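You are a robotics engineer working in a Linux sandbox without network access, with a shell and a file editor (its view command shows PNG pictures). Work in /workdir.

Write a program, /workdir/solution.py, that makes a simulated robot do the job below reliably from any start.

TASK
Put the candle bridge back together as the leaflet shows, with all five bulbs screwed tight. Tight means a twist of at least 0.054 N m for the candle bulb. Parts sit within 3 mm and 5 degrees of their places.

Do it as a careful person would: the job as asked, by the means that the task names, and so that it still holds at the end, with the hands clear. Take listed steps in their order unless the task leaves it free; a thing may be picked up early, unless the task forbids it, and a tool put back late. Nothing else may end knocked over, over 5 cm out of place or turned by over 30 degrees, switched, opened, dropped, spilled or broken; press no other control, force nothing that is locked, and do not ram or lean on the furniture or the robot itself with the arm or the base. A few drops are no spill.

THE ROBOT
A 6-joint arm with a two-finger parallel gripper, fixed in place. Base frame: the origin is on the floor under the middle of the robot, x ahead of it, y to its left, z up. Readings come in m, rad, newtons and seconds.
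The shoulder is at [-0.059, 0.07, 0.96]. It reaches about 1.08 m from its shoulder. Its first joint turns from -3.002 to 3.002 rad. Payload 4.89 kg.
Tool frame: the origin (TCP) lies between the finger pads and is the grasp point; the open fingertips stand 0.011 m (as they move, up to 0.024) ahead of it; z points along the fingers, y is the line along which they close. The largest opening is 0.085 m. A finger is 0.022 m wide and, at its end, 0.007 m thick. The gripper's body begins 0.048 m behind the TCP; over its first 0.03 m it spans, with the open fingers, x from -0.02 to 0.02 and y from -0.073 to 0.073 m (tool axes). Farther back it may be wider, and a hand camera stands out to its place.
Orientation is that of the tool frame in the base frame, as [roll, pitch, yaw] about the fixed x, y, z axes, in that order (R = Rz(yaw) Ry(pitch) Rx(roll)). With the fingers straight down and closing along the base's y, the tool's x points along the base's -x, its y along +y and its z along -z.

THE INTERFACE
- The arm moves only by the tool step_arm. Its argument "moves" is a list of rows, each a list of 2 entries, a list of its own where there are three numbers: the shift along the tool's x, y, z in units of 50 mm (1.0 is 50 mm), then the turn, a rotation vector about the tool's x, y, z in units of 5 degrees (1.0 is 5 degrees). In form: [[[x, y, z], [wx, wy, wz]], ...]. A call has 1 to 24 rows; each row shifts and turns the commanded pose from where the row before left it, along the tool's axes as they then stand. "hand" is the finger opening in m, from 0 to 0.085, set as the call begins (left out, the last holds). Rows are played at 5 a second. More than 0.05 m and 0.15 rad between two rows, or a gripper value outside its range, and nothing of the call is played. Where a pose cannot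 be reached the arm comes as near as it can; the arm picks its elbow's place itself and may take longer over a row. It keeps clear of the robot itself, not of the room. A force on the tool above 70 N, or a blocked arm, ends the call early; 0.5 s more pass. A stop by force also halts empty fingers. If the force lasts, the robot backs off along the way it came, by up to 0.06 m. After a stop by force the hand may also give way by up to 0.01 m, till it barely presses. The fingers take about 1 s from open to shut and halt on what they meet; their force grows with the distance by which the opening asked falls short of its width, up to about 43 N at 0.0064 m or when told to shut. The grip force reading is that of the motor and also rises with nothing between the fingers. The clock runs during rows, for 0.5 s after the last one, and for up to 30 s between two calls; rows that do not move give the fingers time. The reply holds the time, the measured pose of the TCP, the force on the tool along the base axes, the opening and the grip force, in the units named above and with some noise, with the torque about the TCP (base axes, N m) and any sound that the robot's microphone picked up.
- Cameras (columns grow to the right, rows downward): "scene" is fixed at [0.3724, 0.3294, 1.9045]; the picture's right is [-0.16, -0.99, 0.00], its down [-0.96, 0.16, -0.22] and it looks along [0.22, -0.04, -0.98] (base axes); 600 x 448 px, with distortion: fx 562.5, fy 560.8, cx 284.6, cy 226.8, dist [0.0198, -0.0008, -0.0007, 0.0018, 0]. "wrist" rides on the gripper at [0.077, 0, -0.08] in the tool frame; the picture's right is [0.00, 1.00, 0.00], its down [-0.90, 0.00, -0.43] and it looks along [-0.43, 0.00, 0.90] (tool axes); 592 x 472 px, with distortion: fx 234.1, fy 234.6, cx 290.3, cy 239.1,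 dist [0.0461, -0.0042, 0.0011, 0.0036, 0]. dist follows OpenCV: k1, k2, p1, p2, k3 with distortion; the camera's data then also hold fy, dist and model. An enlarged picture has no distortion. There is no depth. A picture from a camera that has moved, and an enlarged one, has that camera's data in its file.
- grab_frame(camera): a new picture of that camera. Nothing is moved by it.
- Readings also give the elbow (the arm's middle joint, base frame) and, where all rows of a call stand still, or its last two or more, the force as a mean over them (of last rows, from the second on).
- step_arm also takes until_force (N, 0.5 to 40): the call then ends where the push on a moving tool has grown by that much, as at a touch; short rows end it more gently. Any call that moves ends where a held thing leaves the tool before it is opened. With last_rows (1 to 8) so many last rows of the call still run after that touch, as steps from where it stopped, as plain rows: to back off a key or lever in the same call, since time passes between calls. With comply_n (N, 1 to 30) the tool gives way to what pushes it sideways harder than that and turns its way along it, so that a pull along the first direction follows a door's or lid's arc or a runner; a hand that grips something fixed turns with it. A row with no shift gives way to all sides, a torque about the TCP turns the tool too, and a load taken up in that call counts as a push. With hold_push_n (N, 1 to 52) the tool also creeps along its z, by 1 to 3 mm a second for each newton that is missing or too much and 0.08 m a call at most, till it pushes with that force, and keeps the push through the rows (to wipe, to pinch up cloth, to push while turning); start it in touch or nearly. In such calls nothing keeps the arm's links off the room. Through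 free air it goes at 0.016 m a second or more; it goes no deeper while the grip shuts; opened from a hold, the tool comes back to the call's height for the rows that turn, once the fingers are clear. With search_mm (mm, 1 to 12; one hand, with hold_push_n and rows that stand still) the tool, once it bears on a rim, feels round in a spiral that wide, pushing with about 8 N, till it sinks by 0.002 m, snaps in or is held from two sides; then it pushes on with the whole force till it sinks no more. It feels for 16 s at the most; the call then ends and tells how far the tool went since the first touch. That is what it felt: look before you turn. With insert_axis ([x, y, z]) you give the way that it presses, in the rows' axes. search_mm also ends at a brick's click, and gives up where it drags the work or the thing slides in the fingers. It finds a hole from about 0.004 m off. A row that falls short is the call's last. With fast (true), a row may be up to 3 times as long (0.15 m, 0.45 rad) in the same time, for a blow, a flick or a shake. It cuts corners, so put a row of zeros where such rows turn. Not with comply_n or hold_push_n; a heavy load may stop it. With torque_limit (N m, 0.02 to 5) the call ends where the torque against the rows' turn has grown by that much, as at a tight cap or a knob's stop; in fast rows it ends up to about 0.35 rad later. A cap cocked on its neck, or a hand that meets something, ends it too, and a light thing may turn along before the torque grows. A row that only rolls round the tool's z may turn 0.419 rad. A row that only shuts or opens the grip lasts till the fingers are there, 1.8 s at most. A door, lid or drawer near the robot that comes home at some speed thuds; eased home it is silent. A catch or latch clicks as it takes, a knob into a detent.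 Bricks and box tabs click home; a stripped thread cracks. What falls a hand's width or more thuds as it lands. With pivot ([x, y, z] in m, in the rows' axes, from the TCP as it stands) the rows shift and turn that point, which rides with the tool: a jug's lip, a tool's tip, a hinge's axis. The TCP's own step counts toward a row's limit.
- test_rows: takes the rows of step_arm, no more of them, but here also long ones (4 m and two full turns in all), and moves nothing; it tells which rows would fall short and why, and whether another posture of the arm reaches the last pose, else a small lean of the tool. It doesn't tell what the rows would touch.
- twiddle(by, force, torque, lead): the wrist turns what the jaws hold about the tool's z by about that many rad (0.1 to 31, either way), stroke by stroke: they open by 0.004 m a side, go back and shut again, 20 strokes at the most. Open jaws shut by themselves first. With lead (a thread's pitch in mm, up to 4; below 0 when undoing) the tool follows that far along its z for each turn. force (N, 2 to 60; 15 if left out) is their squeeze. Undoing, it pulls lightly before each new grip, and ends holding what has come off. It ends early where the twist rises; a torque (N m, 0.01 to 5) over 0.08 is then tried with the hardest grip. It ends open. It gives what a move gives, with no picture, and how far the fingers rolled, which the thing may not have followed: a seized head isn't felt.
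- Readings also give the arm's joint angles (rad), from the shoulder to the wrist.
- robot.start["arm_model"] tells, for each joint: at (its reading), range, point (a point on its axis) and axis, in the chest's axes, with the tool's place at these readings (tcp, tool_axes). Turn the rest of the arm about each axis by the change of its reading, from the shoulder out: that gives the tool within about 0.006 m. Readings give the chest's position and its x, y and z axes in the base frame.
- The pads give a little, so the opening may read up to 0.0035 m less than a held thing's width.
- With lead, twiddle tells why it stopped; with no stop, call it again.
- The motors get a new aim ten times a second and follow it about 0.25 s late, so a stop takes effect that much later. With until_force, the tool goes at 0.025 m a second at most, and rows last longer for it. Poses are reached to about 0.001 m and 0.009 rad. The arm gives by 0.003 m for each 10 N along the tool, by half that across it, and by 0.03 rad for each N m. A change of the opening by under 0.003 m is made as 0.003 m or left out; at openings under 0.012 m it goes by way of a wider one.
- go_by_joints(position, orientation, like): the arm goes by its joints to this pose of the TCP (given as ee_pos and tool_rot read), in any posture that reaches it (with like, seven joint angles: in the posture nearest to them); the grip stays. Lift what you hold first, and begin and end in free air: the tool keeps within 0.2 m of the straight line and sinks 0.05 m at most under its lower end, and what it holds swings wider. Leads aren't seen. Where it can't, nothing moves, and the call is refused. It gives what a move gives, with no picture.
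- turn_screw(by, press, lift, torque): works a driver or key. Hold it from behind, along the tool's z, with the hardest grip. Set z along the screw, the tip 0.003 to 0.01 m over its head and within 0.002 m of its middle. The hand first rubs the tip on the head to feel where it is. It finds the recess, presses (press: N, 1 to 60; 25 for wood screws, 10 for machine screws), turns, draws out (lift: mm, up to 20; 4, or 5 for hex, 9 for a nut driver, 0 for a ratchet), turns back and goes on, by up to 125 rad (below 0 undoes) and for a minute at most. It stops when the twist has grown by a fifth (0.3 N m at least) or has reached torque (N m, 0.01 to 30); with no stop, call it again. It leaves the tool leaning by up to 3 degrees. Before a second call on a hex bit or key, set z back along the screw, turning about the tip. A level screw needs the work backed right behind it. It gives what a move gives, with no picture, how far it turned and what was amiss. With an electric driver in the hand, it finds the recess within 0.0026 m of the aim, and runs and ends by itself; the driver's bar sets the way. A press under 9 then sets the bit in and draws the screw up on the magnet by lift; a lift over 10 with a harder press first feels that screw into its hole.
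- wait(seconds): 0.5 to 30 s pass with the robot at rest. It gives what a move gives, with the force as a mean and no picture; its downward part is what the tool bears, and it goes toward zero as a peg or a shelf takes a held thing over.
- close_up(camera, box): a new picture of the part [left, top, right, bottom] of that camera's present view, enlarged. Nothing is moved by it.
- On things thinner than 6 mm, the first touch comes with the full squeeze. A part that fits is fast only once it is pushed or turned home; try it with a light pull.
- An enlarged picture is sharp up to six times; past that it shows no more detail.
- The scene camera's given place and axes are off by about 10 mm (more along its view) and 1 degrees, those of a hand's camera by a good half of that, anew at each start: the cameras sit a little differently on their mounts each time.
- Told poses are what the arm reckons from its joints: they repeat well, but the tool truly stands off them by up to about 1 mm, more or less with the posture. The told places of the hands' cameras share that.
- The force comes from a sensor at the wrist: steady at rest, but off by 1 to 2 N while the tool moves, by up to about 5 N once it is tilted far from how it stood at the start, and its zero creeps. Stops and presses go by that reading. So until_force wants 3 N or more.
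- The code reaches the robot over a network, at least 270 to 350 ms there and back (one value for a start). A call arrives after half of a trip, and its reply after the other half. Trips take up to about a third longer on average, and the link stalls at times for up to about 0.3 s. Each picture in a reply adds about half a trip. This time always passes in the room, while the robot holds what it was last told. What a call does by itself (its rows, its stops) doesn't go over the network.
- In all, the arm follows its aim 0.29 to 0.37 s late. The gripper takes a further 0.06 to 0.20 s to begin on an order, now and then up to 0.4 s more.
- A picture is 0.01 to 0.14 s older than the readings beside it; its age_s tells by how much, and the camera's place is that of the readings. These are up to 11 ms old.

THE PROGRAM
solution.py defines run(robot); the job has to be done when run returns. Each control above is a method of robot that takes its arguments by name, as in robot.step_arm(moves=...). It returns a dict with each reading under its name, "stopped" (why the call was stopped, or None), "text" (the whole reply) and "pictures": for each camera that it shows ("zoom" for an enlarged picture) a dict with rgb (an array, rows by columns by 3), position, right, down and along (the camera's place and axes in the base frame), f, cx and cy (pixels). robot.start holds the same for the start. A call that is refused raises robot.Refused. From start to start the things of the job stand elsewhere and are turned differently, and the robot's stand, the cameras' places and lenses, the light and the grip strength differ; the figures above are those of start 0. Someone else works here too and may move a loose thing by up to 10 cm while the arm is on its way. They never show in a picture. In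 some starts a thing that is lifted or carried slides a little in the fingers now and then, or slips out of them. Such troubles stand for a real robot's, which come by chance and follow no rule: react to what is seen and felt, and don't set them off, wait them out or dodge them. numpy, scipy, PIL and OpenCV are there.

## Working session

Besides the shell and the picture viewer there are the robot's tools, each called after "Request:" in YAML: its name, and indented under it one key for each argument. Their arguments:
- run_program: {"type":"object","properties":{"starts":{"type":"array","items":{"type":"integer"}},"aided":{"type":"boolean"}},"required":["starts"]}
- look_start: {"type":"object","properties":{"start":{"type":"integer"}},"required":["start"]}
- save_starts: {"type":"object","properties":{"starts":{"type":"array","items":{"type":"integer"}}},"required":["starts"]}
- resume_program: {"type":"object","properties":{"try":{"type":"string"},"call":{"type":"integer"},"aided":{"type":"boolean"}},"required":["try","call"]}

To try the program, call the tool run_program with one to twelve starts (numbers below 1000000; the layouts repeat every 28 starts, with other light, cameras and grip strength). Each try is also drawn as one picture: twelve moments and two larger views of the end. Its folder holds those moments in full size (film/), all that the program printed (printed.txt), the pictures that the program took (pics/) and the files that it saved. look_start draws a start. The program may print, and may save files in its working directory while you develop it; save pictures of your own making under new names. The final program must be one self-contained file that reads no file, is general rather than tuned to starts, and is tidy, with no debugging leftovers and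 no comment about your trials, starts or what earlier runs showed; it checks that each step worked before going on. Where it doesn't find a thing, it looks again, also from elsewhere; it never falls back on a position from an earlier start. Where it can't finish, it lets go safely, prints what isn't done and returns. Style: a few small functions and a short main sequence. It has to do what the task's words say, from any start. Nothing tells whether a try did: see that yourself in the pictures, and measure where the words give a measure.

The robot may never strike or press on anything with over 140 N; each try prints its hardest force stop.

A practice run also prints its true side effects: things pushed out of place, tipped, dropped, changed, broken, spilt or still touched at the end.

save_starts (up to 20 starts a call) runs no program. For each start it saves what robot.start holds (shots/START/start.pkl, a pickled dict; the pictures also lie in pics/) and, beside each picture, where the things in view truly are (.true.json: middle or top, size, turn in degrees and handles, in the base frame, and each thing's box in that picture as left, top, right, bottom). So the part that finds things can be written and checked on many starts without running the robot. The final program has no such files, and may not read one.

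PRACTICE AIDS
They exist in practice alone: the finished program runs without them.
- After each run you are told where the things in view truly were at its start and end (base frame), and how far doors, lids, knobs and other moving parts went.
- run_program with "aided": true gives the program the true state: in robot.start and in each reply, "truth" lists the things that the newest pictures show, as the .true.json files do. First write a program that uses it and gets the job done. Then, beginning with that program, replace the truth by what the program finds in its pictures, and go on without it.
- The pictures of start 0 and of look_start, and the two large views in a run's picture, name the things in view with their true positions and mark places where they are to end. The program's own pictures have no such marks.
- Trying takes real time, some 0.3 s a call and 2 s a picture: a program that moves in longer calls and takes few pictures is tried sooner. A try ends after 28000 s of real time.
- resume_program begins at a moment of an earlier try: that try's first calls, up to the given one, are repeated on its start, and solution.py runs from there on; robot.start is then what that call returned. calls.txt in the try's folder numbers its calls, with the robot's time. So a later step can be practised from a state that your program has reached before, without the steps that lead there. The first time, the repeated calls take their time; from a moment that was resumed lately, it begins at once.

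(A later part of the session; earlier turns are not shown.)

```bash
cd /workdir && ls src tools exp && wc -l src/*.py && cat tools/build.sh tools/sum.sh && cat exp/rec.py
```

```text
exp:
base.py
e1.py
e10.py
e11.py
e12.py
e13.py
e14.py
e2.py
e3.py
e4.py
e5.py
e6.py
e7.py
e8.py
e9.py
kin.py
rec.py
state.py

src:
10_base.py
20_shapes.py
30_arm.py
40_view.py
50_fit.py
60_scene.py
65_parts.py
70_plan.py
75_grasp.py
80_job.py

tools:
build.sh
data.py
dims.py
geo.py
last.sh
lib.py
mont.py
replay.py
resume.py
sum.sh
   104 src/10_base.py
   223 src/20_shapes.py
   213 src/30_arm.py
   123 src/40_view.py
   173 src/50_fit.py
    97 src/60_scene.py
   129 src/65_parts.py
    78 src/70_plan.py
   347 src/75_grasp.py
   580 src/80_job.py
  2067 total
#!/bin/bash
cd /workdir; python3 - "$@" <<'P'
import glob,sys
s='\n'.join(open(f).read() for f in sorted(glob.glob('src/*.py')))
for f in sys.argv[1:]: s+='\n'+open(f).read()
compile(s,'solution.py','exec'); open('solution.py','w').write(s)
P
#!/bin/bash
# summary of a batch: tools/sum.sh RUN
cd /workdir; for d in runs/$1_start*; do echo "== $d $(grep -c ' insert ' $d/notes.txt) ins $(grep -c ' feel ' $d/notes.txt) feel $(grep -c ' aside ' $d/notes.txt) aside $(grep -c ' survey ' $d/notes.txt) surveys"; grep -E " (PRINT|CRASH|sweep) " $d/notes.txt | cut -c1-${2:-170}; done


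# ---- development recorder
import pickle, time, traceback
LOG = []; NOTES = []; CALLS = [0]; T0 = time.time()
np.set_printoptions(suppress=True, precision=2, linewidth=200)
_vi = View.__init__
def _init(self, camera, picture, tool, opening, distance):
    _vi(self, camera, picture, tool, opening, distance)
    self.index = sum(1 for l in LOG if l[0] == 'view')
    LOG.append(('view', {k: v for k, v in picture.items() if k != 'rgb'}, tool, opening, snapshot(), distance))
View.__init__ = _init
JOB = [None]
def snapshot():
    j = JOB[0]
    if j is None or j.table is None: return None
    d = lambda t: (t.shape.name, t.pose.copy())
    return dict(mount=j.arm.camera.mount.copy(), grey=j.arm.camera.grey, fixed=[d(t) for t in [j.bridge, *j.boards, j.leaflet, *j.furniture, *j.seated(j.bridge)]], loose=[d(t) for t in j.loose],
                held=j.held and j.held.name, grip=j.grip.copy(), joints=j.arm.joints, filled=[SEATS.index(s) for s in j.filled], failed=list(j.failed), calls=CALLS[0])
def _plain(a):
    if isinstance(a, Thing): return (a.shape.name, a.pose.copy())
    if isinstance(a, Grasp): return dict(a._asdict())
    if isinstance(a, Seat): return str(a)
    if isinstance(a, list): return [_plain(b) for b in a]
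    return a
def _text(a):
    if isinstance(a, Thing): return '<%s %s t%d>' % (a.shape.name.split()[-1], np.round(a.middle * 1e3).astype(int), angle(a.axis, UP) / DEG + .5)
    if isinstance(a, Grasp): return 'cost %.1f tilt %d/%d w %.1f+%.1f' % (a.cost, tilt(a.frame @ a.grip) / DEG + .5, tilt(a.grip) / DEG + .5, a.width * 1e3, (a.opening - a.width) * 500)
    if isinstance(a, list): return '[' + ' '.join(_text(b) for b in a) + ']'
    if isinstance(a, float): return '%.2f' % a
    if isinstance(a, np.ndarray): return '(' + ' '.join('%.2f' % v for v in a.ravel()) + ')'
    if isinstance(a, str): return a.split('; the commanded')[0].replace('the force on the tool changed by as much as was asked', 'FORCE')[:160]
    return str(a)
def NOTE(tag, *args):
    n = sum(1 for l in LOG if l[0] == 'view') - 1
    LOG.append(('note', tag, n, [_plain(a) for a in args]))
    with open('notes.txt', 'a') as f: f.write('v%d c%d %s %s\n' % (n, CALLS[0], tag, ' '.join(_text(a) for a in args)))
_print = print
def print(*a, **k):
    NOTE('PRINT', ' '.join(str(b) for b in a)); _print(*a, **k)
class _Counted:
    def __init__(self, robot): self._r = robot
    def __getattr__(self, name):
        a = getattr(self._r, name)
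        if name in ('start', 'Refused'): return a
        def call(**k):
            CALLS[0] += 1
            return a(**k)
        return call
_ji = Job.__init__
def _jinit(self, robot):
    _ji(self, robot); JOB[0] = self
Job.__init__ = _jinit
def dump():
    LOG.append(('end', snapshot())); pickle.dump(LOG, open('log.pkl', 'wb'))
def recorded(main):
    def run(robot):
        try: main(_Counted(robot))
        except Exception: NOTE('CRASH', traceback.format_exc()); traceback.print_exc()
        dump(); _print('real %.0f cpu %.0f calls %d' % (time.time() - T0, time.process_time(), CALLS[0]))
    return run
run = recorded(run)
```

```bash
cd /workdir && cat src/80_job.py
```

```text
# ---------------------------------------------------------------- knowing the table

TABLE_HEIGHT_GUESS = 0.74


def box_corners(middle, half):
    return middle + np.array(list(itertools.product((-1, 1), repeat=3))) * half


def table_grey(views, aim):
    """The colour in which the camera shows the bare table."""
    around = aim + 0.35 * np.sqrt(RANDOM.random((3000, 1))) * heading(RANDOM.uniform(0, 2 * np.pi, 3000))
    colours = np.vstack([sample(view.smooth * view.free[..., None], view.project(around)[0]) for view in views])
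    colours = colours[colours.min(1) > 5]
    tint = np.ptp(np.log(colours), axis=1)
    return np.median(colours[tint < np.median(tint)], 0)


class Workplace:
    """The arm together with what it knows of the table, and its ways of finding that out."""

    def __init__(self, robot):
        self.arm = Arm(robot)
        self.bridge = self.table = self.leaflet = self.held = None
        self.boards, self.furniture, self.loose, self.filled = [], [], [], []
        self.grip = np.eye(4)

    def seated(self, bridge, but=None):
        return [Thing(seat.shape, seat.frame(bridge)) for seat in self.filled if seat != but]

    @property
    def solids(self):
        return [self.bridge, *self.boards, self.leaflet, *self.seated(self.bridge)]

    @property
    def fixed(self):
        return self.solids + self.furniture

    @property
    def things(self):
        return self.fixed + self.loose

    def travel(self, goal, opening=None):
        """Go to a posture on a clear way."""
        arm = self.arm
        load = self.held and carry(inverse(self.grip), self.held.hull)
        rows = route(arm.joints, goal, max(arm.opening, opening or 0), self.things, load)
        stopped = arm.follow(tool_at(rows), **({} if opening is None else {'hand': opening}))
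        if stopped:
            raise Trouble(stopped)

    def view_of(self, points, frame_points, distance, slant, earlier=(), novelty=0.0, subject=None):
        """Go to a good viewpoint for some points (of a subject) and take a picture that holds the frame points."""
        screens = without(self.things, subject)
        for joints in viewpoints(self.arm, points, distance, slant * DEG, self.things, screens, earlier, novelty)[:4]:
            try:
                self.travel(joints, WIDE_OPEN)
            except Trouble:
                continue
            return self.arm.look(frame_points)
        raise Trouble('no viewpoint can be reached')

    def overview(self, aim, turned):
        """Three wide views from high over a place."""
        arm = self.arm
        bearing = np.arctan2(*(aim - SHOULDER)[1::-1]) + turned
        ahead, left = heading(bearing), heading(bearing + np.pi / 2)
        middle = (SHOULDER + ahead * np.clip(length((aim - SHOULDER)[:2]) - 0.06, 0.4, 0.62)) * [1, 1, 0]
        height = aim[2] + 0.45
        arm.move(shifted(arm.tool, (height - arm.tool[2, 3]) * UP), 0.04, hand=WIDE_OPEN)
        views = []
        for side in np.array([1, 0, -1]) * np.copysign(0.27, (arm.tool[:3, 3] - middle) @ left):
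            goal = joints_for(pose(middle + side * left + height * UP, axes_from(-UP, -ahead)))
            if np.isfinite(goal[0]):
                arm.follow(tool_at(joint_line(arm.joints, goal)))
                views.append(arm.look())
        return views

    def find_fixtures(self):
        """Find bridge, boards and leaflet in wide views of the place that the room's camera is aimed at."""
        scene, views = self.arm.robot.start['pictures']['scene'], []
        aim = scene['position'] + np.array(scene['along']) * (TABLE_HEIGHT_GUESS - scene['position'][2]) / scene['along'][2]
        for turned in 0, 0.5, -0.5:
            views += self.overview(aim, turned)
            self.arm.camera.grey = table_grey(views, aim)
            try:
                self.bridge = find_large(BRIDGE, pose(aim[2] * UP), views, [])
                refine(self.bridge, views, [], on_table(10 * MM, 3 * DEG, 10 * MM), (4, 3, 2, 2), MOUNT_SPREAD)
                self.boards = name_boards(find_slabs(views, self.bridge), views, [self.bridge])
                leaning = pose(self.bridge.pose[2, 3] * UP, turn(X * LEAFLET_SLOPE))
                self.leaflet = find_large(LEAFLET, leaning, views, [self.bridge, *self.boards])
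                return views
            except Trouble as trouble:
                print(f'looking again: {trouble}')
        raise Trouble('the work place was not recognised')

    def locate_table(self):
        """The valve rack is fixed to the table, with its left side towards the bridge."""
        rack = self.boards[2]
        if carry(inverse(rack.pose), self.bridge.middle)[0] > 0:
            rack.pose = rack.pose @ pose(axes=turn(np.pi * UP))
        frame = rack.pose @ TABLE_FROM_RACK
        frame[2, 3] = self.bridge.pose[2, 3]
        self.table = Thing(TABLE, frame)
        self.furniture = [self.table, Thing(SURROUNDINGS, frame)]

    def bridge_views(self, distances_and_slants):
        """Views of the whole bridge from different sides, with the hand turned differently."""
        marks, outline, views = carry(self.bridge.pose, BRIDGE_MARKS) + 25 * MM * UP, self.bridge.hull, []
        for distance, slant in distances_and_slants:
            views.append(self.view_of(marks, outline + 0.1 * (outline - self.bridge.middle), distance, slant, views, 1.0))
        return views

    def table_views(self, columns=3, rows=2, distance=0.42, slant=5):
        """Views that cover the table's working part, patch by patch."""
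        views, half = [], np.array([0.5 / columns + 0.025, 0.25 / rows + 0.035, 0.02])
        for column in range(columns):
            for row in range(rows)[::-1 if column % 2 else 1]:
                middle = np.array([0.02 + (column + 0.5) / columns, 0.01 + 0.5 * (row + 0.5) / rows, 0.03])
                patch = carry(self.table.pose, box_corners(middle, half))
                views.append(self.view_of((patch + patch.mean(0)) / 2, patch, distance, slant, views[-1:] if slant > 20 else ()))
        return views

    def get_bearings(self):
        """Find the large things, calibrate the camera on the bridge, measure them again and find the parts."""
        wide = self.find_fixtures()
        self.locate_table()
        before = self.bridge.pose
        close = self.bridge_views([(0.33, 10), (0.28, 40), (0.4, 40), (0.28, 40), (0.33, 25), (0.28, 40)])
        calibrate(self.bridge, close, [self.leaflet])
        for thing in *self.boards, self.leaflet, *self.furniture:
            thing.pose = self.bridge.pose @ inverse(before) @ thing.pose
        settle(self.leaflet, wide + close, [self.bridge])
        views = self.table_views()
        self.boards = name_boards([board.pose for board in self.boards], views, [self.bridge, self.leaflet])
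        self.locate_table()
        self.loose = find_parts(close + views, self.table, self.solids, self.on_the_table)

    def on_the_table(self, points):
        """Tells which points lie on the table's working part, and not under the leaning leaflet."""
        local, by_leaflet = (carry(inverse(thing.pose), points) for thing in (self.table, self.leaflet))
        sheltered = (np.abs(by_leaflet[..., 0]) < LEAFLET.high[0] + 10 * MM) & (by_leaflet[..., 2] < 0)
        return np.all((local > [0, -0.015, -0.01]) & (local < [1.1, 0.66, 0.25]), -1) & ~sheltered

    def survey(self, thorough):
        """Find everything anew; a thorough survey looks more closely, and from the sides."""
        views = self.table_views(4, 3, 0.3, 25) if thorough else self.table_views()
        screens = [self.leaflet, *self.boards]
        if refine(self.bridge, views, self.solids, on_table(2 * MM, 0.5 * DEG), (2, 1.5, 1)) < 0.5:
            self.bridge = find_large(BRIDGE, pose(self.table.pose[2, 3] * UP), views, screens[:1])
            self.bridge.pose[2, 3] = self.table.pose[2, 3]
        for thing in screens:
            if refine(thing, views, self.solids, on_table(2 * MM, 0.5 * DEG), (2, 1.5, 1)) < 0.4:
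                settle(thing, views, self.solids)
        views += self.bridge_views([(0.3, 35), (0.3, 35)])
        self.loose = find_parts(views, self.table, self.solids, self.on_the_table, thorough)
        NOTE('survey', thorough, self.loose)

    def inspect(self, part):
        """Look at a part from two sides and find anew what lies around it; returns the part as it is now."""
        middle, views = part.middle, []
        for slant in 20, 35:
            frame_points = box_corners(middle, np.array([0.07, 0.07, 0.03]))
            views.append(self.view_of(part.hull[::5], frame_points, 0.25, slant, views, subject=part))
        for thing in self.bridge, *self.boards:
            refine(thing, views, self.things, on_table(1 * MM, 0.2 * DEG), (2, 1, 0.7))

        def near(points):
            return self.on_the_table(points) & (length((points - middle)[..., :2]) < 70 * MM)

        before = [old for old in self.loose if old is part or near(old.middle)]
        rest = without(self.loose, *before)
        on_bridge = self.bridge.distance(part.hull, 5 * MM).min() < 3 * MM and middle[2] > self.table.pose[2, 3] + 22 * MM
        found = find_parts(views, self.table, self.solids + rest, near, on_bridge)
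        hidden = [old for old in without(before, part) if not plainly_gone(old, views)
                  and all(length(new.middle - old.middle) > 20 * MM for new in found if new.shape is old.shape)]
        self.loose = rest + found + hidden
        NOTE('inspect', part, found, hidden)
        alike = [new for new in found if new.shape is part.shape]
        if not alike:
            raise Trouble(f'the {part.shape.name} is not where it was')
        return min(alike, key=lambda new: length(new.middle - middle))

    def measure_grip(self):
        """See how the held part sits in the fingers."""
        part = Thing(self.held, self.arm.tool @ inverse(self.grip))
        view = self.arm.look(np.vstack([part.middle + 1.3 * (part.hull - part.middle), box_corners(part.middle, 15 * MM)]))
        view.mask(hand_boxes(self.arm.opening)[:4], 0.5 * MM)
        merit, seen = fit_in_hand(part, view)
        NOTE('held', seen, merit, (seen.middle - part.middle) @ view.tool[:3, :3] / MM, angle(seen.axis, part.axis) / DEG)
        if merit < 0.5:
            raise Trouble(f'the {part.shape.name} is not seen in the fingers')
        self.grip = inverse(seen.pose) @ view.tool

    def bridge_in(self, view):
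        """Follow the bridge if it has slid. Returns it as it seems to stand from the posture of this view."""
        fits = []
        for reach in 0.5, 2, 5:
            bridge = Thing(BRIDGE, self.bridge.pose)
            screens = self.seated(bridge) + self.loose + ([Thing(self.held, view.tool @ inverse(self.grip))] if self.held else [])
            align(bridge, [view], screens, on_table(reach * MM, 0.2 * reach * DEG))
            fits.append((refine(bridge, [view], screens, on_table(1 * MM, 0.3 * DEG), (1.5, 1, 0.7)) - 0.02 * reach, bridge))
            if fits[-1][0] > 0.72:
                break
        support, bridge = max(fits, key=lambda fit: fit[0])
        NOTE('slid', np.array([fit[0] for fit in fits]), (bridge.middle - self.bridge.middle) / MM)
        if support < 0.35:
            raise Astray('the bridge is not where it was')
        self.bridge.pose = bridge.pose
        refine(bridge, [view], screens, free_pose(0.7 * MM, 0.15 * DEG), (1, 0.6, 0.5))
        NOTE('bridge', bridge)
        return bridge

    def surroundings(self, seat):
        """Corners of the space around a seat that a picture of it should hold."""
        return box_corners(seat.frame(self.bridge, min(seat.depth, 30) * MM)[:3, 3], np.array([0.06, 0.06, 0.05]))

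    def height_in(self, seat, view, bridge):
        """How far over its home a view shows the part in a seat; None if it shows none."""
        screens, search = [bridge, *self.seated(bridge, seat), *self.loose], ColourSearch(seat.shape, [view])
        spread, fits = np.diag([0.4 * MM, 0.4 * MM, 2 * MM, 1.5 * DEG, 1.5 * DEG, 0]), []
        for height in np.arange(0, seat.depth - 1, 5) * MM:
            part = Thing(seat.shape, seat.frame(bridge, seat.depth * MM - height))
            fits.append((fit_part(part, [view], screens, spread) + 0.2 * search.share(part), part))
            if fits[-1][0] > 0.8:
                break
        support, part = max(fits, key=lambda fit: fit[0])
        off = part.pose[:3, 3] - seat.frame(bridge)[:3, 3]
        NOTE('sits', part, support, off / MM, angle(part.axis, bridge.axis) / DEG)
        return off[2] if support > 0.55 and length(off[:2]) < 2.5 * MM else None


# ---------------------------------------------------------------- the job

SCREW_HEIGHT, SET_IN, THREAD_PITCH = 32 * MM, 5 * MM, 1.8
TWIST = 0.13
HOME = 2.8 * MM


class Job(Workplace):
    """Handling of the parts."""

    def __init__(self, robot):
        super().__init__(robot)
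        self.failed, self.dragged, self.finished = [], [], []

    # ---- choosing what to take

    def grasp_for_seat(self, part, seat):
        others = without(self.things, part)
        return plan_grasp(part, others, True, lambda grip, width: release_on_seat(
            seat, self.bridge, grip, width, others, self.arm.tool)[1], self.failed)

    def grasp_to_move(self, part):
        others, places = without(self.things, part), free_places(part.shape, self.table, self.things)
        return plan_grasp(part, others, False, lambda grip, width: release_aside(
            part.shape, *places, grip, width, others, self.arm.tool)[1], self.failed)

    def drag_for(self, part):
        plan = {RING: plan_hook, SLEEVE: plan_roll, BULB: plan_roll}.get(part.shape)
        tried = sum(length(middle - part.middle) < 2 * MM for middle in self.dragged)
        return plan and tried < 2 and plan(part, self.table, self.solids, without(self.loose, part), self.fixed)

    def sweep_for(self, part):
        return plan_sweep(part, self.table, self.solids, without(self.loose, part), self.fixed)

    def failures_at(self, part):
        return sum(length(tool[:3, 3] - part.middle) < 50 * MM for tool in self.failed)

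    def crowding(self, part):
        """Grows as other things come near a part, and with the grasps that failed there."""
        room = distance_to(without(self.things, part, self.table), part.hull[part.hull[:, 2] > part.middle[2]], 40 * MM).min()
        return self.failures_at(part) - room / (50 * MM)

    def easiest(self, seat):
        """The loose part that seems easiest to take for a seat."""
        parts = sorted((part for part in self.loose if part.shape is seat.shape), key=self.crowding)
        if not parts:
            raise Astray(f'no {seat.shape.name} is in view')
        for plan in functools.partial(self.grasp_for_seat, seat=seat), self.grasp_to_move, self.drag_for, self.sweep_for:
            for part in parts if len(parts) > 1 else ():
                if plan(part):
                    return part
        return parts[0]

    # ---- taking and moving parts

    def rise(self, height, way=UP):
        stopped = self.arm.move(shifted(self.arm.tool, height * way), 0.015, until_force=20)
        if stopped:
            raise Trouble(stopped)

    def descend(self, tool, way, heights, force):
        """Come in along a way to a tool pose, through these heights (mm) over it; stop at a touch."""
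        return self.arm.follow(shifted(tool, np.array(heights)[:, None] * MM * way), until_force=force)

    def pick(self, part, grasp):
        """Take a part and lift it clear."""
        arm, tool = self.arm, grasp.frame @ grasp.grip
        way = way_up(tool)
        self.failed.append(tool)
        self.travel(joints_for(shifted(tool, LIFT * way)), grasp.opening)
        seen = Thing(part.shape, grasp.frame)
        view = arm.look(seen.middle + 1.5 * (seen.hull - seen.middle))
        support = fit_part(seen, [view], without(self.things, part), on_table(2 * MM, 3 * DEG * length(part.axis[:2])))
        NOTE('pre', seen, support, (seen.middle - part.middle) / MM)
        if support < 0.4:
            raise Trouble(f'the {part.shape.name} is not where it was')
        tool = seen.pose @ grasp.grip
        stopped = self.descend(tool, way, [65, 45, 25, 12, 8, 5, 2.5, 0], 8)
        short = length(arm.tool[:3, 3] - tool[:3, 3])
        if short < 3 * MM:
            arm.set_opening(0)
        NOTE('grip', stopped, short / MM, arm.opening / MM, grasp.width / MM, arm.force)
        grip = inverse(seen.pose) @ arm.tool
        got = short < 3 * MM and -4.5 * MM < arm.opening - grasp.width < 2.5 * MM
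        if not got or self.descend(arm.tool, way, [3, 7, 12], 15):
            arm.set_opening(grasp.opening)
            self.rise(LIFT - short, way)
            raise Trouble(f'the fingers did not get hold of the {part.shape.name}')
        self.loose.remove(part)
        self.held, self.grip = part.shape, grip
        self.rise(LIFT - 12 * MM, way)
        self.check_hold()
        self.failed.pop()

    def check_hold(self):
        if self.arm.opening < 3 * MM:
            name, self.held = self.held.name, None
            raise Astray(f'the {name} has slipped out of the fingers')

    def let_go(self, rise):
        self.check_hold()
        self.arm.set_opening(self.arm.opening + LET_GO)
        self.held = None
        self.rise(rise)

    def put_aside(self):
        """Lay the held part down at a free spot of the table."""
        arm, shape = self.arm, self.held
        places = free_places(shape, self.table, self.things)
        frame, _ = release_aside(shape, *places, self.grip, arm.opening, self.things, arm.tool)
        if frame is None:
            raise Trouble(f'there is no place to lay the {shape.name} down')
        tool = frame @ self.grip
        self.travel(joints_for(shifted(tool, LIFT * UP)))
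        stopped = self.descend(tool, UP, [55, 30, 15, 10, 7, 5, 2.5, 0], 5)
        NOTE('aside', Thing(shape, frame), stopped, (arm.tool - tool)[:3, 3] / MM, arm.force)
        self.let_go(LIFT)
        self.loose.append(Thing(shape, frame))

    def drag(self, part, start, stroke, shift):
        """Press lightly on a part with the shut fingers, and draw or roll it to where it can be taken."""
        arm = self.arm
        self.dragged.append(part.middle)
        self.travel(joints_for(shifted(start, LIFT * UP)), 0)
        touched = self.descend(start, UP, [55, 30, 12, 5, 2.5, *np.arange(1, -4, -0.7)], 4)
        height = (arm.tool - start)[2, 3]
        NOTE('touch', part, touched, height / MM, arm.force, shift / MM, tilt(start) / DEG)
        if touched and height < 4 * MM:
            pressed = shifted(start, (height - 0.9 * MM) * UP)
            arm.move(pressed)
            NOTE('pressed', arm.force)
            stopped = arm.move(shifted(pressed, stroke), 0.002, until_force=15)
            NOTE('drag', stopped, (arm.tool - start)[:3, 3] / MM, stroke / MM, arm.force)
            part.pose = shifted(part.pose, shift * length((arm.tool - start)[:2, 3]) / length(stroke))
        self.descend(arm.tool, UP, [1, 2, 4], 15)
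        self.rise(LIFT)

    def sweep(self, start, stroke):
        """Push a part out of a tight place with the shut fingers, and see where it has gone."""
        arm = self.arm
        self.failed.append(start)
        self.travel(joints_for(shifted(start, LIFT * UP)), 0)
        stopped = self.descend(start, UP, [55, 30, 15, 8, 4, 0], 6) or arm.move(shifted(start, stroke), 0.003, until_force=8)
        NOTE('sweep', stopped, (arm.tool - start)[:3, 3] / MM, stroke / MM, arm.force)
        arm.move(shifted(arm.tool, -min(3 * MM, length((arm.tool - start)[:2, 3])) * unit(stroke)))
        self.rise(LIFT)
        self.survey(thorough=False)

    def bring_into_open(self, part):
        """Lay a part that cannot be seated from where it lies somewhere else; or push it there; or clear its neighbour."""
        neighbours = sorted(without(self.loose, part), key=lambda other: length(other.middle - part.middle))
        for thing in [part] + [other for other in neighbours if length(other.middle - part.middle) < 90 * MM]:
            grasp = self.failures_at(thing) % 4 < 3 and self.grasp_to_move(thing)
            if grasp:
                NOTE('plan', grasp)
                self.pick(thing, grasp)
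                return self.put_aside()
            if drag := self.drag_for(thing):
                return self.drag(thing, *drag)
            if sweep := self.sweep_for(thing):
                return self.sweep(*sweep)
        self.failed.append(part.pose)
        raise Astray(f'the {part.shape.name} cannot be got at')

    # ---- seating parts

    def hover(self, seat):
        """Hold the part over its seat. Returns the bridge as seen from there, and the pose to bring the part to."""
        arm, bridge = self.arm, self.bridge
        for round_ in range(5):
            frame, _ = release_on_seat(seat, bridge, self.grip, arm.opening, self.things, arm.tool)
            if frame is None:
                raise Trouble(f'the {seat.shape.name} cannot be seated as it is held')
            above = pose(seat.frame(bridge, -HOVER)[:3, 3], frame[:3, :3]) @ self.grip
            if round_ and length(turn_between(arm.tool, above)) < 12 * DEG and length((above - arm.tool)[:3, 3]) < 15 * MM:
                return bridge, frame
            self.travel(joints_for(above))
            self.check_hold()
            self.measure_grip()
            bridge = self.bridge_in(arm.look(self.surroundings(seat)))
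        raise Trouble(f'the {seat.shape.name} keeps shifting in the fingers')

    def lower(self, seat, bridge, frame):
        """Lower the held part towards a pose in its seat, feeling for the way if it meets the rim; tells if it went in."""
        arm, up = self.arm, bridge.axis
        entry = pose(seat.frame(bridge, 0)[:3, 3], frame[:3, :3]) @ self.grip
        depth = length(frame[:3, 3] - seat.frame(bridge, 0)[:3, 3]) / MM + (3 if seat.shape is BULB else 0)
        heights = [12, 7, 4.5, 2.2, 0, *np.linspace(-2.2, -depth, int(depth / 5) + 2)]
        touched = self.descend(entry, up, heights, 6)
        sunk = (entry[:3, 3] - arm.tool[:3, 3]) @ up
        NOTE('insert', touched, sunk / MM, depth, (arm.tool - entry)[:2, 3] / MM, arm.force)
        self.check_hold()
        if touched and abs(sunk) < 3.5 * MM:
            reply = arm.feel(-up)
            sunk = (entry[:3, 3] - arm.tool[:3, 3]) @ up
            NOTE('feel', reply['stopped'], sunk / MM, (arm.tool - entry)[:2, 3] / MM, arm.force)
            self.check_hold()
        if touched and 3 * MM < sunk < 7.5 * MM if seat.shape is BULB else sunk > 7 * MM:
            return True
        self.rise(HOVER + sunk)
        return False

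    def insert(self, seat):
        """Bring the held part into its seat and let go of it."""
        if not any(self.lower(seat, *self.hover(seat)) for _ in range(4)):
            raise Trouble(f'the {seat.shape.name} does not go in')
        self.let_go(seat.depth * MM + RETREAT)
        self.filled.append(seat)

    def check_seat(self, seat, expected=0.0):
        """How far over its home the part stands in a seat. If that is not as expected, other sides are looked from."""
        views, heights = [self.arm.look(self.surroundings(seat))], []
        while True:
            heights.append(self.height_in(seat, views[-1], self.bridge_in(views[-1])))
            if heights[-1] is not None and abs(heights[-1] - expected) < HOME:
                return heights[-1]
            if len(views) == 3:
                break
            part = next(thing for thing, filled in zip(self.seated(self.bridge), self.filled) if filled == seat)
            views.append(self.view_of(part.hull[::5] + 5 * MM * UP, self.surroundings(seat), 0.22, 45, views))
        if heights.count(None) > 1:
            self.filled.remove(seat)
            raise Astray(f'the {seat.shape.name} is not in its seat')
        return np.median([height for height in heights if height is not None])

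    def turn_tight(self):
        """Turn the bulb between the fingers until it has resisted the twist twice running; tells if it did."""
        stops = 0
        for _ in range(6):
            reply = self.arm.do('twiddle', by=25, force=15, torque=TWIST, lead=THREAD_PITCH)
            NOTE('twiddle', reply['stopped'], reply['fingers rolled'], self.arm.tool[2, 3] / MM)
            if reply['stopped'] and 'twist' not in reply['stopped'] and 'too hard' not in reply['stopped']:
                return False
            stops = stops + 1 if reply['stopped'] else 0
            if stops == 2:
                return True
        return False

    def screw(self, seat):
        """Take the bulb that stands in its socket from above and turn it tight."""
        arm = self.arm
        tools = seat.frame(self.bridge, -SCREW_HEIGHT) @ spins(24) @ pose(axes=turn(np.pi * Y))
        tool = tools[np.argmin(strain(tools) + effort(arm.joints, np.nan_to_num(joints_for(tools))))]
        self.travel(joints_for(shifted(tool, RETREAT * UP)), 30 * MM)
        tool[:3, 3] = seat.frame(self.bridge_in(arm.look(self.surroundings(seat))), -SCREW_HEIGHT)[:3, 3]
        tight = not self.descend(tool, UP, [40, 25, 12, 4, 0], 8) and self.turn_tight()
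        arm.set_opening(30 * MM)
        self.rise(RETREAT)
        if self.check_seat(seat) > HOME or not tight:
            raise Trouble('the bulb is not tight yet')
        self.finished.append(seat)

    def work_on(self, seat):
        """Take one step towards having a seat finished."""
        if seat not in self.filled:
            part = self.inspect(self.easiest(seat))
        elif seat.shape is BULB:
            self.check_seat(seat, seat.depth * MM - SET_IN)
            return self.screw(seat)
        elif (height := self.check_seat(seat)) < HOME:
            return self.finished.append(seat)
        else:
            print(f'{seat}: it is not home and is put in anew')
            part = Thing(seat.shape, shifted(seat.frame(self.bridge), height * UP))
            self.filled.remove(seat)
            self.loose.append(part)
        grasp = self.failures_at(part) % 4 < 2 and self.grasp_for_seat(part, seat)
        if not grasp:
            return self.bring_into_open(part)
        NOTE('plan', grasp)
        self.pick(part, grasp)
        self.insert(seat)

    def free_hand(self):
        """Get back to an empty hand in free air."""
        if room_on_way(self.arm.joints[None], self.arm.opening, self.things)[0] < 0.8 * TRAVEL_ROOM or self.held:
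            self.rise(LIFT)
        if self.held:
            self.check_hold()
            self.put_aside()

    def finish(self, seat):
        """Work on a seat until it is finished; after a trouble, free the hand and, if something is astray, look around."""
        trouble, surveys = None, 0
        for _ in range(24):
            if seat in self.finished or surveys > 4:
                break
            try:
                if trouble:
                    self.free_hand()
                if isinstance(trouble, Astray):
                    surveys += 1
                    self.survey(thorough=surveys > 1)
                trouble = None
                self.work_on(seat)
            except Trouble as new:
                print(f'{seat}: {new}')
                trouble = new
        if seat not in self.finished:
            raise Trouble(f'giving up on the {seat}')

    def look_over(self):
        """Step back and look at the parts that stand free; those that do not seem home no longer count as finished."""
        views = self.bridge_views([(0.3, 40), (0.3, 40)])
        bridges = [self.bridge_in(view) for view in views]
        for seat in [seat for seat in self.finished if seat.shape not in (RING, SLEEVE)]:
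            heights = [self.height_in(seat, *pair) for pair in zip(views, bridges)]
            if not any(height is not None and abs(height) < HOME for height in heights):
                self.finished.remove(seat)

    def stand_back(self):
        """End with an empty hand in free air; a part that cannot be laid aside is set down where it is."""
        try:
            self.free_hand()
        except Trouble:
            if self.held:
                self.arm.move(shifted(self.arm.tool, -0.4 * UP), 0.01, until_force=5)
                self.arm.set_opening(self.arm.opening + LET_GO)
            self.arm.move(shifted(self.arm.tool, LIFT * UP), until_force=20)


def attempt(step, times=3):
    """Do a step, and do it again if it meets with trouble."""
    for left in reversed(range(times)):
        try:
            return step()
        except Trouble as trouble:
            if not left:
                raise
            print(f'trying again: {trouble}')


def run(robot):
    job = Job(robot)
    try:
        attempt(job.get_bearings)
        for seat in SEATS:
            job.finish(seat)
        attempt(job.look_over)
        for seat in SEATS:
            job.finish(seat)
    except Trouble as trouble:
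        print(trouble)
    if job.table:
        job.stand_back()
    undone = [str(seat) for seat in SEATS if seat not in job.finished]
    print('not done: ' + ', '.join(undone) if undone else 'the candle bridge is together and its bulbs are tight')
```

```bash
cd /workdir && tools/build.sh exp/rec.py && cat src/10_base.py src/20_shapes.py
```

```text
"""Put the candle bridge together: drip rings, sleeves, bulbs (screwed tight), firs and the toadstool.

Every thing on the table has a shape model. The models are fitted to pictures of the wrist camera, and
grasps and paths are planned against them. Lengths are in m, except in the shape tables (mm).
"""
import functools
import itertools
from collections import namedtuple

import cv2
import numpy as np
from scipy.optimize import least_squares
from scipy.spatial.transform import Rotation

MM, DEG = 0.001, np.pi / 180
X, Y, UP = np.eye(3)
RANDOM = np.random.default_rng(1)


class Trouble(Exception):
    """A step did not work; the caller may look again and try anew."""


class Astray(Trouble):
    """Something is not where it is thought to be; the whole table needs another look."""


# ---------------------------------------------------------------- geometry

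def dot(a, b):
    return np.einsum('...i,...i->...', a, b)


def length(v):
    return np.sqrt(dot(v, v))


def unit(v):
    return v / np.maximum(length(v), 1e-12)[..., None]


def angle(a, b):
    return np.arccos(np.clip(dot(unit(a), unit(b)), -1, 1))


def heading(yaw, rise=0.0):
    """Unit vectors of the given compass direction and angle over the horizon."""
    return np.stack(np.broadcast_arrays(np.cos(yaw) * np.cos(rise), np.sin(yaw) * np.cos(rise), np.sin(rise)), -1)


def pose(place=(0, 0, 0), axes=np.eye(3)):
    place = np.asarray(place, float)
    result = np.zeros(np.broadcast_shapes(place.shape[:-1], axes.shape[:-2]) + (4, 4))
    result[..., :3, :3], result[..., :3, 3], result[..., 3, 3] = axes, place, 1
    return result


def turn(vector):
    vector = np.asarray(vector, float)
    return Rotation.from_rotvec(vector.reshape(-1, 3)).as_matrix().reshape(vector.shape + (3,))


def turn_between(a, b):
    """Rotation vector that takes pose a to pose b, in the axes of a."""
    return Rotation.from_matrix(np.swapaxes(a[..., :3, :3], -1, -2) @ b[..., :3, :3]).as_rotvec()


def axes_from(z, towards_x):
    y = unit(np.cross(z, towards_x))
    return np.stack(np.broadcast_arrays(np.cross(y, z), y, z), -1)


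def inverse(frame):
    axes = np.swapaxes(frame[..., :3, :3], -1, -2)
    return pose(-np.einsum('...ij,...j->...i', axes, frame[..., :3, 3]), axes)


def carry(frame, points):
    """Points of a frame (or of each of many frames) in the outer frame."""
    origin = frame[..., None, :3, 3] if frame.ndim > 2 else frame[:3, 3]
    return points @ np.swapaxes(frame[..., :3, :3], -1, -2) + origin


def shifted(frame, by):
    return pose(frame[..., :3, 3] + by, frame[..., :3, :3])


def nudged(frame, change, about):
    """The frame shifted by change[:3] and turned by change[3:] about a point, all in outer axes."""
    rotation = turn(change[..., 3:])
    arm = np.einsum('...ij,...j->...i', rotation, frame[..., :3, 3] - about)
    return pose(about + change[..., :3] + arm, rotation @ frame[..., :3, :3])


def spaced(start, end, step):
    """Middles of the equal pieces, each at most a step long, between two points."""
    start, end = np.atleast_1d(start).astype(float), np.atleast_1d(end).astype(float)
    count = max(1, int(np.ceil(length(end - start) / step)))
    return start + (end - start) * ((np.arange(count) + 0.5) / count)[:, None]


def ramp(values, zero, one):
    return np.clip((values - zero) / (one - zero), 0, 1)


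# ---------------------------------------------------------------- shapes

class Box:
    """A cuboid between two corners (mm); the colour is that of its top."""

    def __init__(self, low, high, colour=None, seen=True):
        self.low, self.high = np.array(low) * MM, np.array(high) * MM
        self.colour, self.seen = colour, seen
        self.hull = np.array(list(itertools.product(*zip(self.low, self.high))))

    def distance(self, points):
        over = np.maximum(self.low - points, points - self.high)
        return length(np.maximum(over, 0)) + np.minimum(functools.reduce(np.maximum, over.T), 0)

    def outline(self, eye, step):
        edges = [(a, b) for a, b in itertools.combinations(self.hull, 2) if np.count_nonzero(a - b) == 1]
        lines = [spaced(a, b, step) for a, b in edges]
        return np.vstack(lines), np.vstack([0 * line + unit(b - a) for line, (a, b) in zip(lines, edges)])

    def patches(self):
        xs, ys = (spaced(self.low[k], self.high[k], 0.025)[:, 0] for k in (0, 1))
        points = np.array(list(itertools.product(xs, ys, [self.high[2]])))
        return points, 0 * points + UP * np.prod((self.high - self.low)[:2]) / len(points)


class Lathe:
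    """A turned body with an upright axis; the profile (radius, height in mm) runs outward at the bottom.

    The corners of the profile with the given numbers (or else all) are sharp enough to be seen as rims.
    """
    CELL, MARGIN = 0.2 * MM, 20 * MM

    def __init__(self, profile, colour=None, at=(0, 0, 0), seen=True, sharp=None):
        self.profile, self.at = np.array(profile, float) * MM, np.array(at) * MM
        self.colour, self.seen = colour, seen
        self.sides = list(zip(self.profile, self.profile[1:]))
        self.sharp = range(len(profile)) if sharp is None else sharp
        self.hull = np.vstack([self.circle(r, z, 12)[0] for r, z in self.profile])
        self.low, self.high = self.hull.min(0), self.hull.max(0)
        self.corner = np.array([0, self.profile[:, 1].min() - self.MARGIN])
        size = np.int32((self.profile.max(0) + self.MARGIN - self.corner) / self.CELL)
        solid = np.zeros(size[::-1], np.uint8)
        cv2.fillPoly(solid, [np.int32(np.round((self.profile - self.corner) / self.CELL))], 1)
        outside, inside = (cv2.distanceTransform(mask, cv2.DIST_L2, 5) for mask in (1 - solid, solid))
        self.table = (outside - np.maximum(inside - 1, 0)) * self.CELL

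    def circle(self, radius, height, count):
        outward = heading((np.arange(count) + 0.5) * 2 * np.pi / count)
        return self.at + radius * outward + height * UP, outward

    def distance(self, points):
        local = points - self.at
        cells = (np.stack([np.hypot(local[..., 0], local[..., 1]), local[..., 2]], -1) - self.corner) / self.CELL
        near = np.clip(cells, 0, np.array(self.table.shape[::-1]) - 1)
        column, row = np.moveaxis(np.int32(near + 0.5), -1, 0)
        return self.table[row, column] + length(cells - near) * self.CELL

    def outline(self, eye, step):
        """Points and tangents of the rims and of the lines where the surface turns away from the eye."""
        points, tangents, eye = [], [], eye - self.at
        for k in np.flatnonzero(self.profile[:-1, 0] > 0):
            rim, outward = self.circle(*self.profile[k], max(12, int(2 * np.pi * self.profile[k, 0] / step)))
            before, after = (dot((b - a)[1] * outward - (b - a)[0] * UP, eye + self.at - rim) for a, b in (self.sides[k - 1], self.sides[k]))
            shown = (before * after < 0) | (k in self.sharp)
            points.append(rim[shown])
            tangents.append(np.cross(UP, outward[shown]))
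        for a, b in self.sides:
            (r, z), (dr, dz) = spaced(a, b, min(step, 5 * MM)).T, unit(b - a)
            cosine = (r[0] + dr * (eye[2] - z[0]) / dz) / max(np.hypot(*eye[:2]), 1e-6) if dz > 0.1 else 1
            for side in (-1, 1) if abs(cosine) < 1 and length(b - a) > 1.5 * MM else ():
                outward = heading(np.arctan2(eye[1], eye[0]) + side * np.arccos(cosine))
                points.append(self.at + r[:, None] * outward + z[:, None] * UP)
                tangents.append(np.tile(dr * outward + dz * UP, (len(r), 1)))
        return np.vstack(points), np.vstack(tangents)

    def patches(self):
        """Points of the surface with their normals, which are as long as the patches are large."""
        points, normals = [], []
        for a, b in self.sides:
            stations = spaced(a, b, 7 * MM)
            dr, dz = (b - a) / len(stations)
            for r, z in stations:
                ring, outward = self.circle(r, z, 8 if r < 12 * MM else 14)
                points.append(ring)
                normals.append((dz * outward - dr * UP) * 2 * np.pi * r / len(ring))
        return np.vstack(points), np.vstack(normals)


class Shape:
    """A kind of thing: solid pieces, the holes seen in them, and the coloured skin by which it is found."""

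    def __init__(self, name, pieces, holes=(), skin=None, step=3 * MM):
        self.name, self.pieces, self.holes, self.step = name, pieces, holes, step
        self.hull = np.vstack([piece.hull for piece in pieces])
        self.low, self.high = self.hull.min(0), self.hull.max(0)
        self.middle, self.corners = (self.low + self.high) / 2, Box(self.low / MM, self.high / MM).hull
        self.skin = [(piece.colour, *piece.patches()) for piece in skin or pieces if piece.colour]
        self.colour = self.skin[0][0] if self.skin else None
        self.one_side = sum(length(normals).sum() for _, _, normals in self.skin) / 4

    def distance(self, points, reach):
        """Signed distance of the points from the surface, capped at the reach."""
        result = np.full(len(points), reach)
        x, y, z = np.ascontiguousarray(points.T)
        for piece in self.pieces:
            low, high = piece.low - reach, piece.high + reach
            near = np.flatnonzero((x > low[0]) & (x < high[0]) & (y > low[1]) & (y < high[1]) & (z > low[2]) & (z < high[2]))
            if len(near):
                result[near] = np.minimum(result[near], piece.distance(points[near]))
        return result

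    def outline(self, eye):
        lines = [piece.outline(eye, self.step) for piece in [*self.pieces, *self.holes] if piece.seen]
        return np.vstack([points for points, _ in lines]), np.vstack([tangents for _, tangents in lines])


def rod(radius, height, at, **more):
    return Lathe([(0, 0), (radius, 0), (radius, height), (0, height)], at=at, **more)


def hole(radius, at):
    return Lathe([(radius, 0), (0, 0)], at=at)


RING = Shape('drip ring', [Lathe([(7.05, 0), (13, 0), (19.7, 3), (19.7, 12), (17.7, 12), (17.7, 7), (11, 4), (7.05, 4),
                                  (7.05, 0)], sharp=[3, 4, 7])],
             skin=[Lathe([(7, 1), (19.7, 3), (19.7, 12), (7, 9)], 'brass')])
SLEEVE = Shape('candle sleeve', [Lathe([(8, 0), (9.22, 0), (9.22, 59.5), (8, 59.5), (7, 58.5), (7, 1), (8, 0)],
                                       sharp=[1, 2, 4, 5])],
               skin=[Lathe([(7, 0), (9.2, 0), (9.2, 59.5), (7, 59.5)], 'cream')])
BULB = Shape('candle bulb', [Lathe([(0, 0), (1.9, 0), (4.35, 2.5), (4.35, 10.3), (6.85, 10.3), (7.57, 13), (7.6, 24),
                                    (6.6, 31), (5, 39), (1.15, 50.4), (0, 50.4)], sharp=[4])],
             skin=[Lathe([(0, 10.3), (7.5, 11), (7.6, 24), (5, 39), (1.2, 50.4)], 'white'),
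                   Lathe([(0, 0), (4.35, 2), (4.35, 10.3)], 'brass')])
FIR = Shape('fir tree', [Lathe([(0, 0), (4, 0), (4, 12), (10, 12), (10, 26), (15.9, 26), (15.9, 30.9), (10.2, 42),
                                (13.45, 42), (13.45, 46.9), (7.9, 57), (9.95, 57), (9.95, 61.9), (1, 75), (0, 75)],
                               sharp=[1, 3, 5])],
            skin=[Lathe([(10, 26), (15.9, 26), (15.5, 31), (12, 47), (9, 62), (1, 75)], 'green')])
TOADSTOOL = Shape('toadstool', [Lathe([(0, 0), (4, 0), (4, 12), (9.6, 12), (8.55, 36), (16.95, 36), (16.95, 44.5),
                                       (13.5, 50), (8.7, 54), (4, 56), (0, 56)], sharp=[1, 3, 5])],
                  skin=[Lathe([(8.5, 36), (17, 36), (17, 44.5), (13.5, 50), (4, 56), (0, 56)], 'red'),
                        Lathe([(4, 12), (9.6, 12), (9.3, 20)], 'white')])

POSTS = [(-140, 30, 108.8), (140, 30, 108.8), (-70, 30, 135.8), (70, 30, 135.8), (0, 30, 162.8)]
BRIDGE_HOLES = [(-105, -32, 20), (105, -32, 20), (0, -32, 20)]
BRIDGE_MARKS = np.array([*POSTS, *BRIDGE_HOLES]) * MM
POST_LENGTH = 64
BRIDGE_BLOCKS = [Box((x - 34.5, 8.5, z - 88), (x + 34.5, 51.5, z - POST_LENGTH), 'red') for x, _, z in POSTS]
BRIDGE = Shape('candle bridge',
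               [Box((-175, -58, 3), (175, 58, 20), 'wood'), *BRIDGE_BLOCKS,
                *[rod(6.5, POST_LENGTH, (x, y, z - POST_LENGTH)) for x, y, z in POSTS]],
               holes=[hole(4.1, at) for at in BRIDGE_HOLES] + [hole(4.9, at) for at in POSTS],
               skin=[*BRIDGE_BLOCKS, Box((-175, -58, 0), (175, 0, 20), 'wood')], step=10 * MM)
PEG_BOARD = Shape('peg board', [Box((-75, -140, 0), (75, 140, 12), 'wood'),
                                *[rod(6.25, 13, (-42, y, 12), colour='wood') for y in range(-110, 111, 55)]], step=10 * MM)
HOLE_BOARD = Shape('hole board', [Box((-75, -140, 0), (75, 140, 22), 'wood')],
                   holes=[hole(5.25, (-40, y, 22)) for y in range(-110, 111, 55)]
                   + [hole(4.5, (35, y, 22)) for y in (-90, 0, 90)], step=10 * MM)
VALVE_RACK = Shape('valve rack', [Box((-90, -150, 0), (90, 150, 24), 'wood'), Box((6, -122, 24), (34, -102, 44)),
                                  *[rod(19, top - 24, (x, y, 24), seen=False) for x in (-62, 0, 62)
                                    for y, top in ((-34, 82), (38, 95), (113, 113))]], step=10 * MM)
LEAFLET = Shape('leaflet', [Box((-210, 0, -3), (210, 301, 0))], step=15 * MM,
                skin=[*[Box((x - 38, y, -1), (x + 38, y + 22, 0), 'print') for x in (-150, -50, 50, 150) for y in (48, 173)],
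                      *[Box((-200, y, -1), (200, y + 20, 0), 'paper') for y in (115, 235)]])
LEAFLET_SLOPE = 60.4 * DEG
TABLE = Shape('table', [Box((0, 0, -30), (2400, 700, 0))], step=15 * MM)
SURROUNDINGS = Shape('wall and radio', [Box((-500, -1000, -700), (0, 1500, 1500)), Box((1175, 130, 0), (1800, 420, 140)),
                                        Box((1140, 430, 0), (1800, 660, 280))])
TABLE_FROM_RACK = pose((-1.052, -0.198, 0))


class Thing:
    """A shape at a pose in the base frame."""

    def __init__(self, shape, frame):
        self.shape, self.pose = shape, frame

    @property
    def middle(self):
        return carry(self.pose, self.shape.middle)

    @property
    def axis(self):
        return self.pose[:3, 2]

    @property
    def hull(self):
        return carry(self.pose, self.shape.hull)

    def distance(self, points, reach):
        return self.shape.distance(carry(inverse(self.pose), points), reach)


def without(things, *left_out):
    return [thing for thing in things if thing not in left_out]


def distance_to(things, points, reach):
    """Distance of each point from the nearest of the things, capped at the reach."""
    flat = points.reshape(-1, 3)
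    result = np.full(len(flat), reach)
    x, y, z = columns = np.ascontiguousarray(flat.T)
    least, most = columns.min(1, initial=np.inf), columns.max(1, initial=-np.inf)
    for thing in things:
        corners = thing.pose[:3, :3] @ thing.shape.corners.T + thing.pose[:3, 3:]
        low, high = corners.min(1) - reach, corners.max(1) + reach
        if np.all(low < most) and np.all(high > least):
            near = np.flatnonzero((z < high[2]) & (x > low[0]) & (x < high[0]) & (y > low[1]) & (y < high[1]))
            if len(near):
                result[near] = np.minimum(result[near], thing.distance(flat[near], reach))
    return result.reshape(points.shape[:-1])


SIGHT_STEPS = np.concatenate([[1, 2, 3.2, 4.6, 6.2, 8, 10, 12.5, 15, 18], np.arange(22, 130, 6), np.arange(130, 320, 10)]) * MM


def in_sight(points, eye, things):
    """Tells for each point whether no thing lies between it and the eye."""
    along = np.minimum(SIGHT_STEPS, length(eye - points)[..., None])
    rays = points[..., None, :] + along[..., None] * unit(eye - points)[..., None, :]
    return np.all(distance_to(things, rays, 5 * MM) > np.minimum(0.025 * along - 0.45 * MM, 3 * MM), -1)
```

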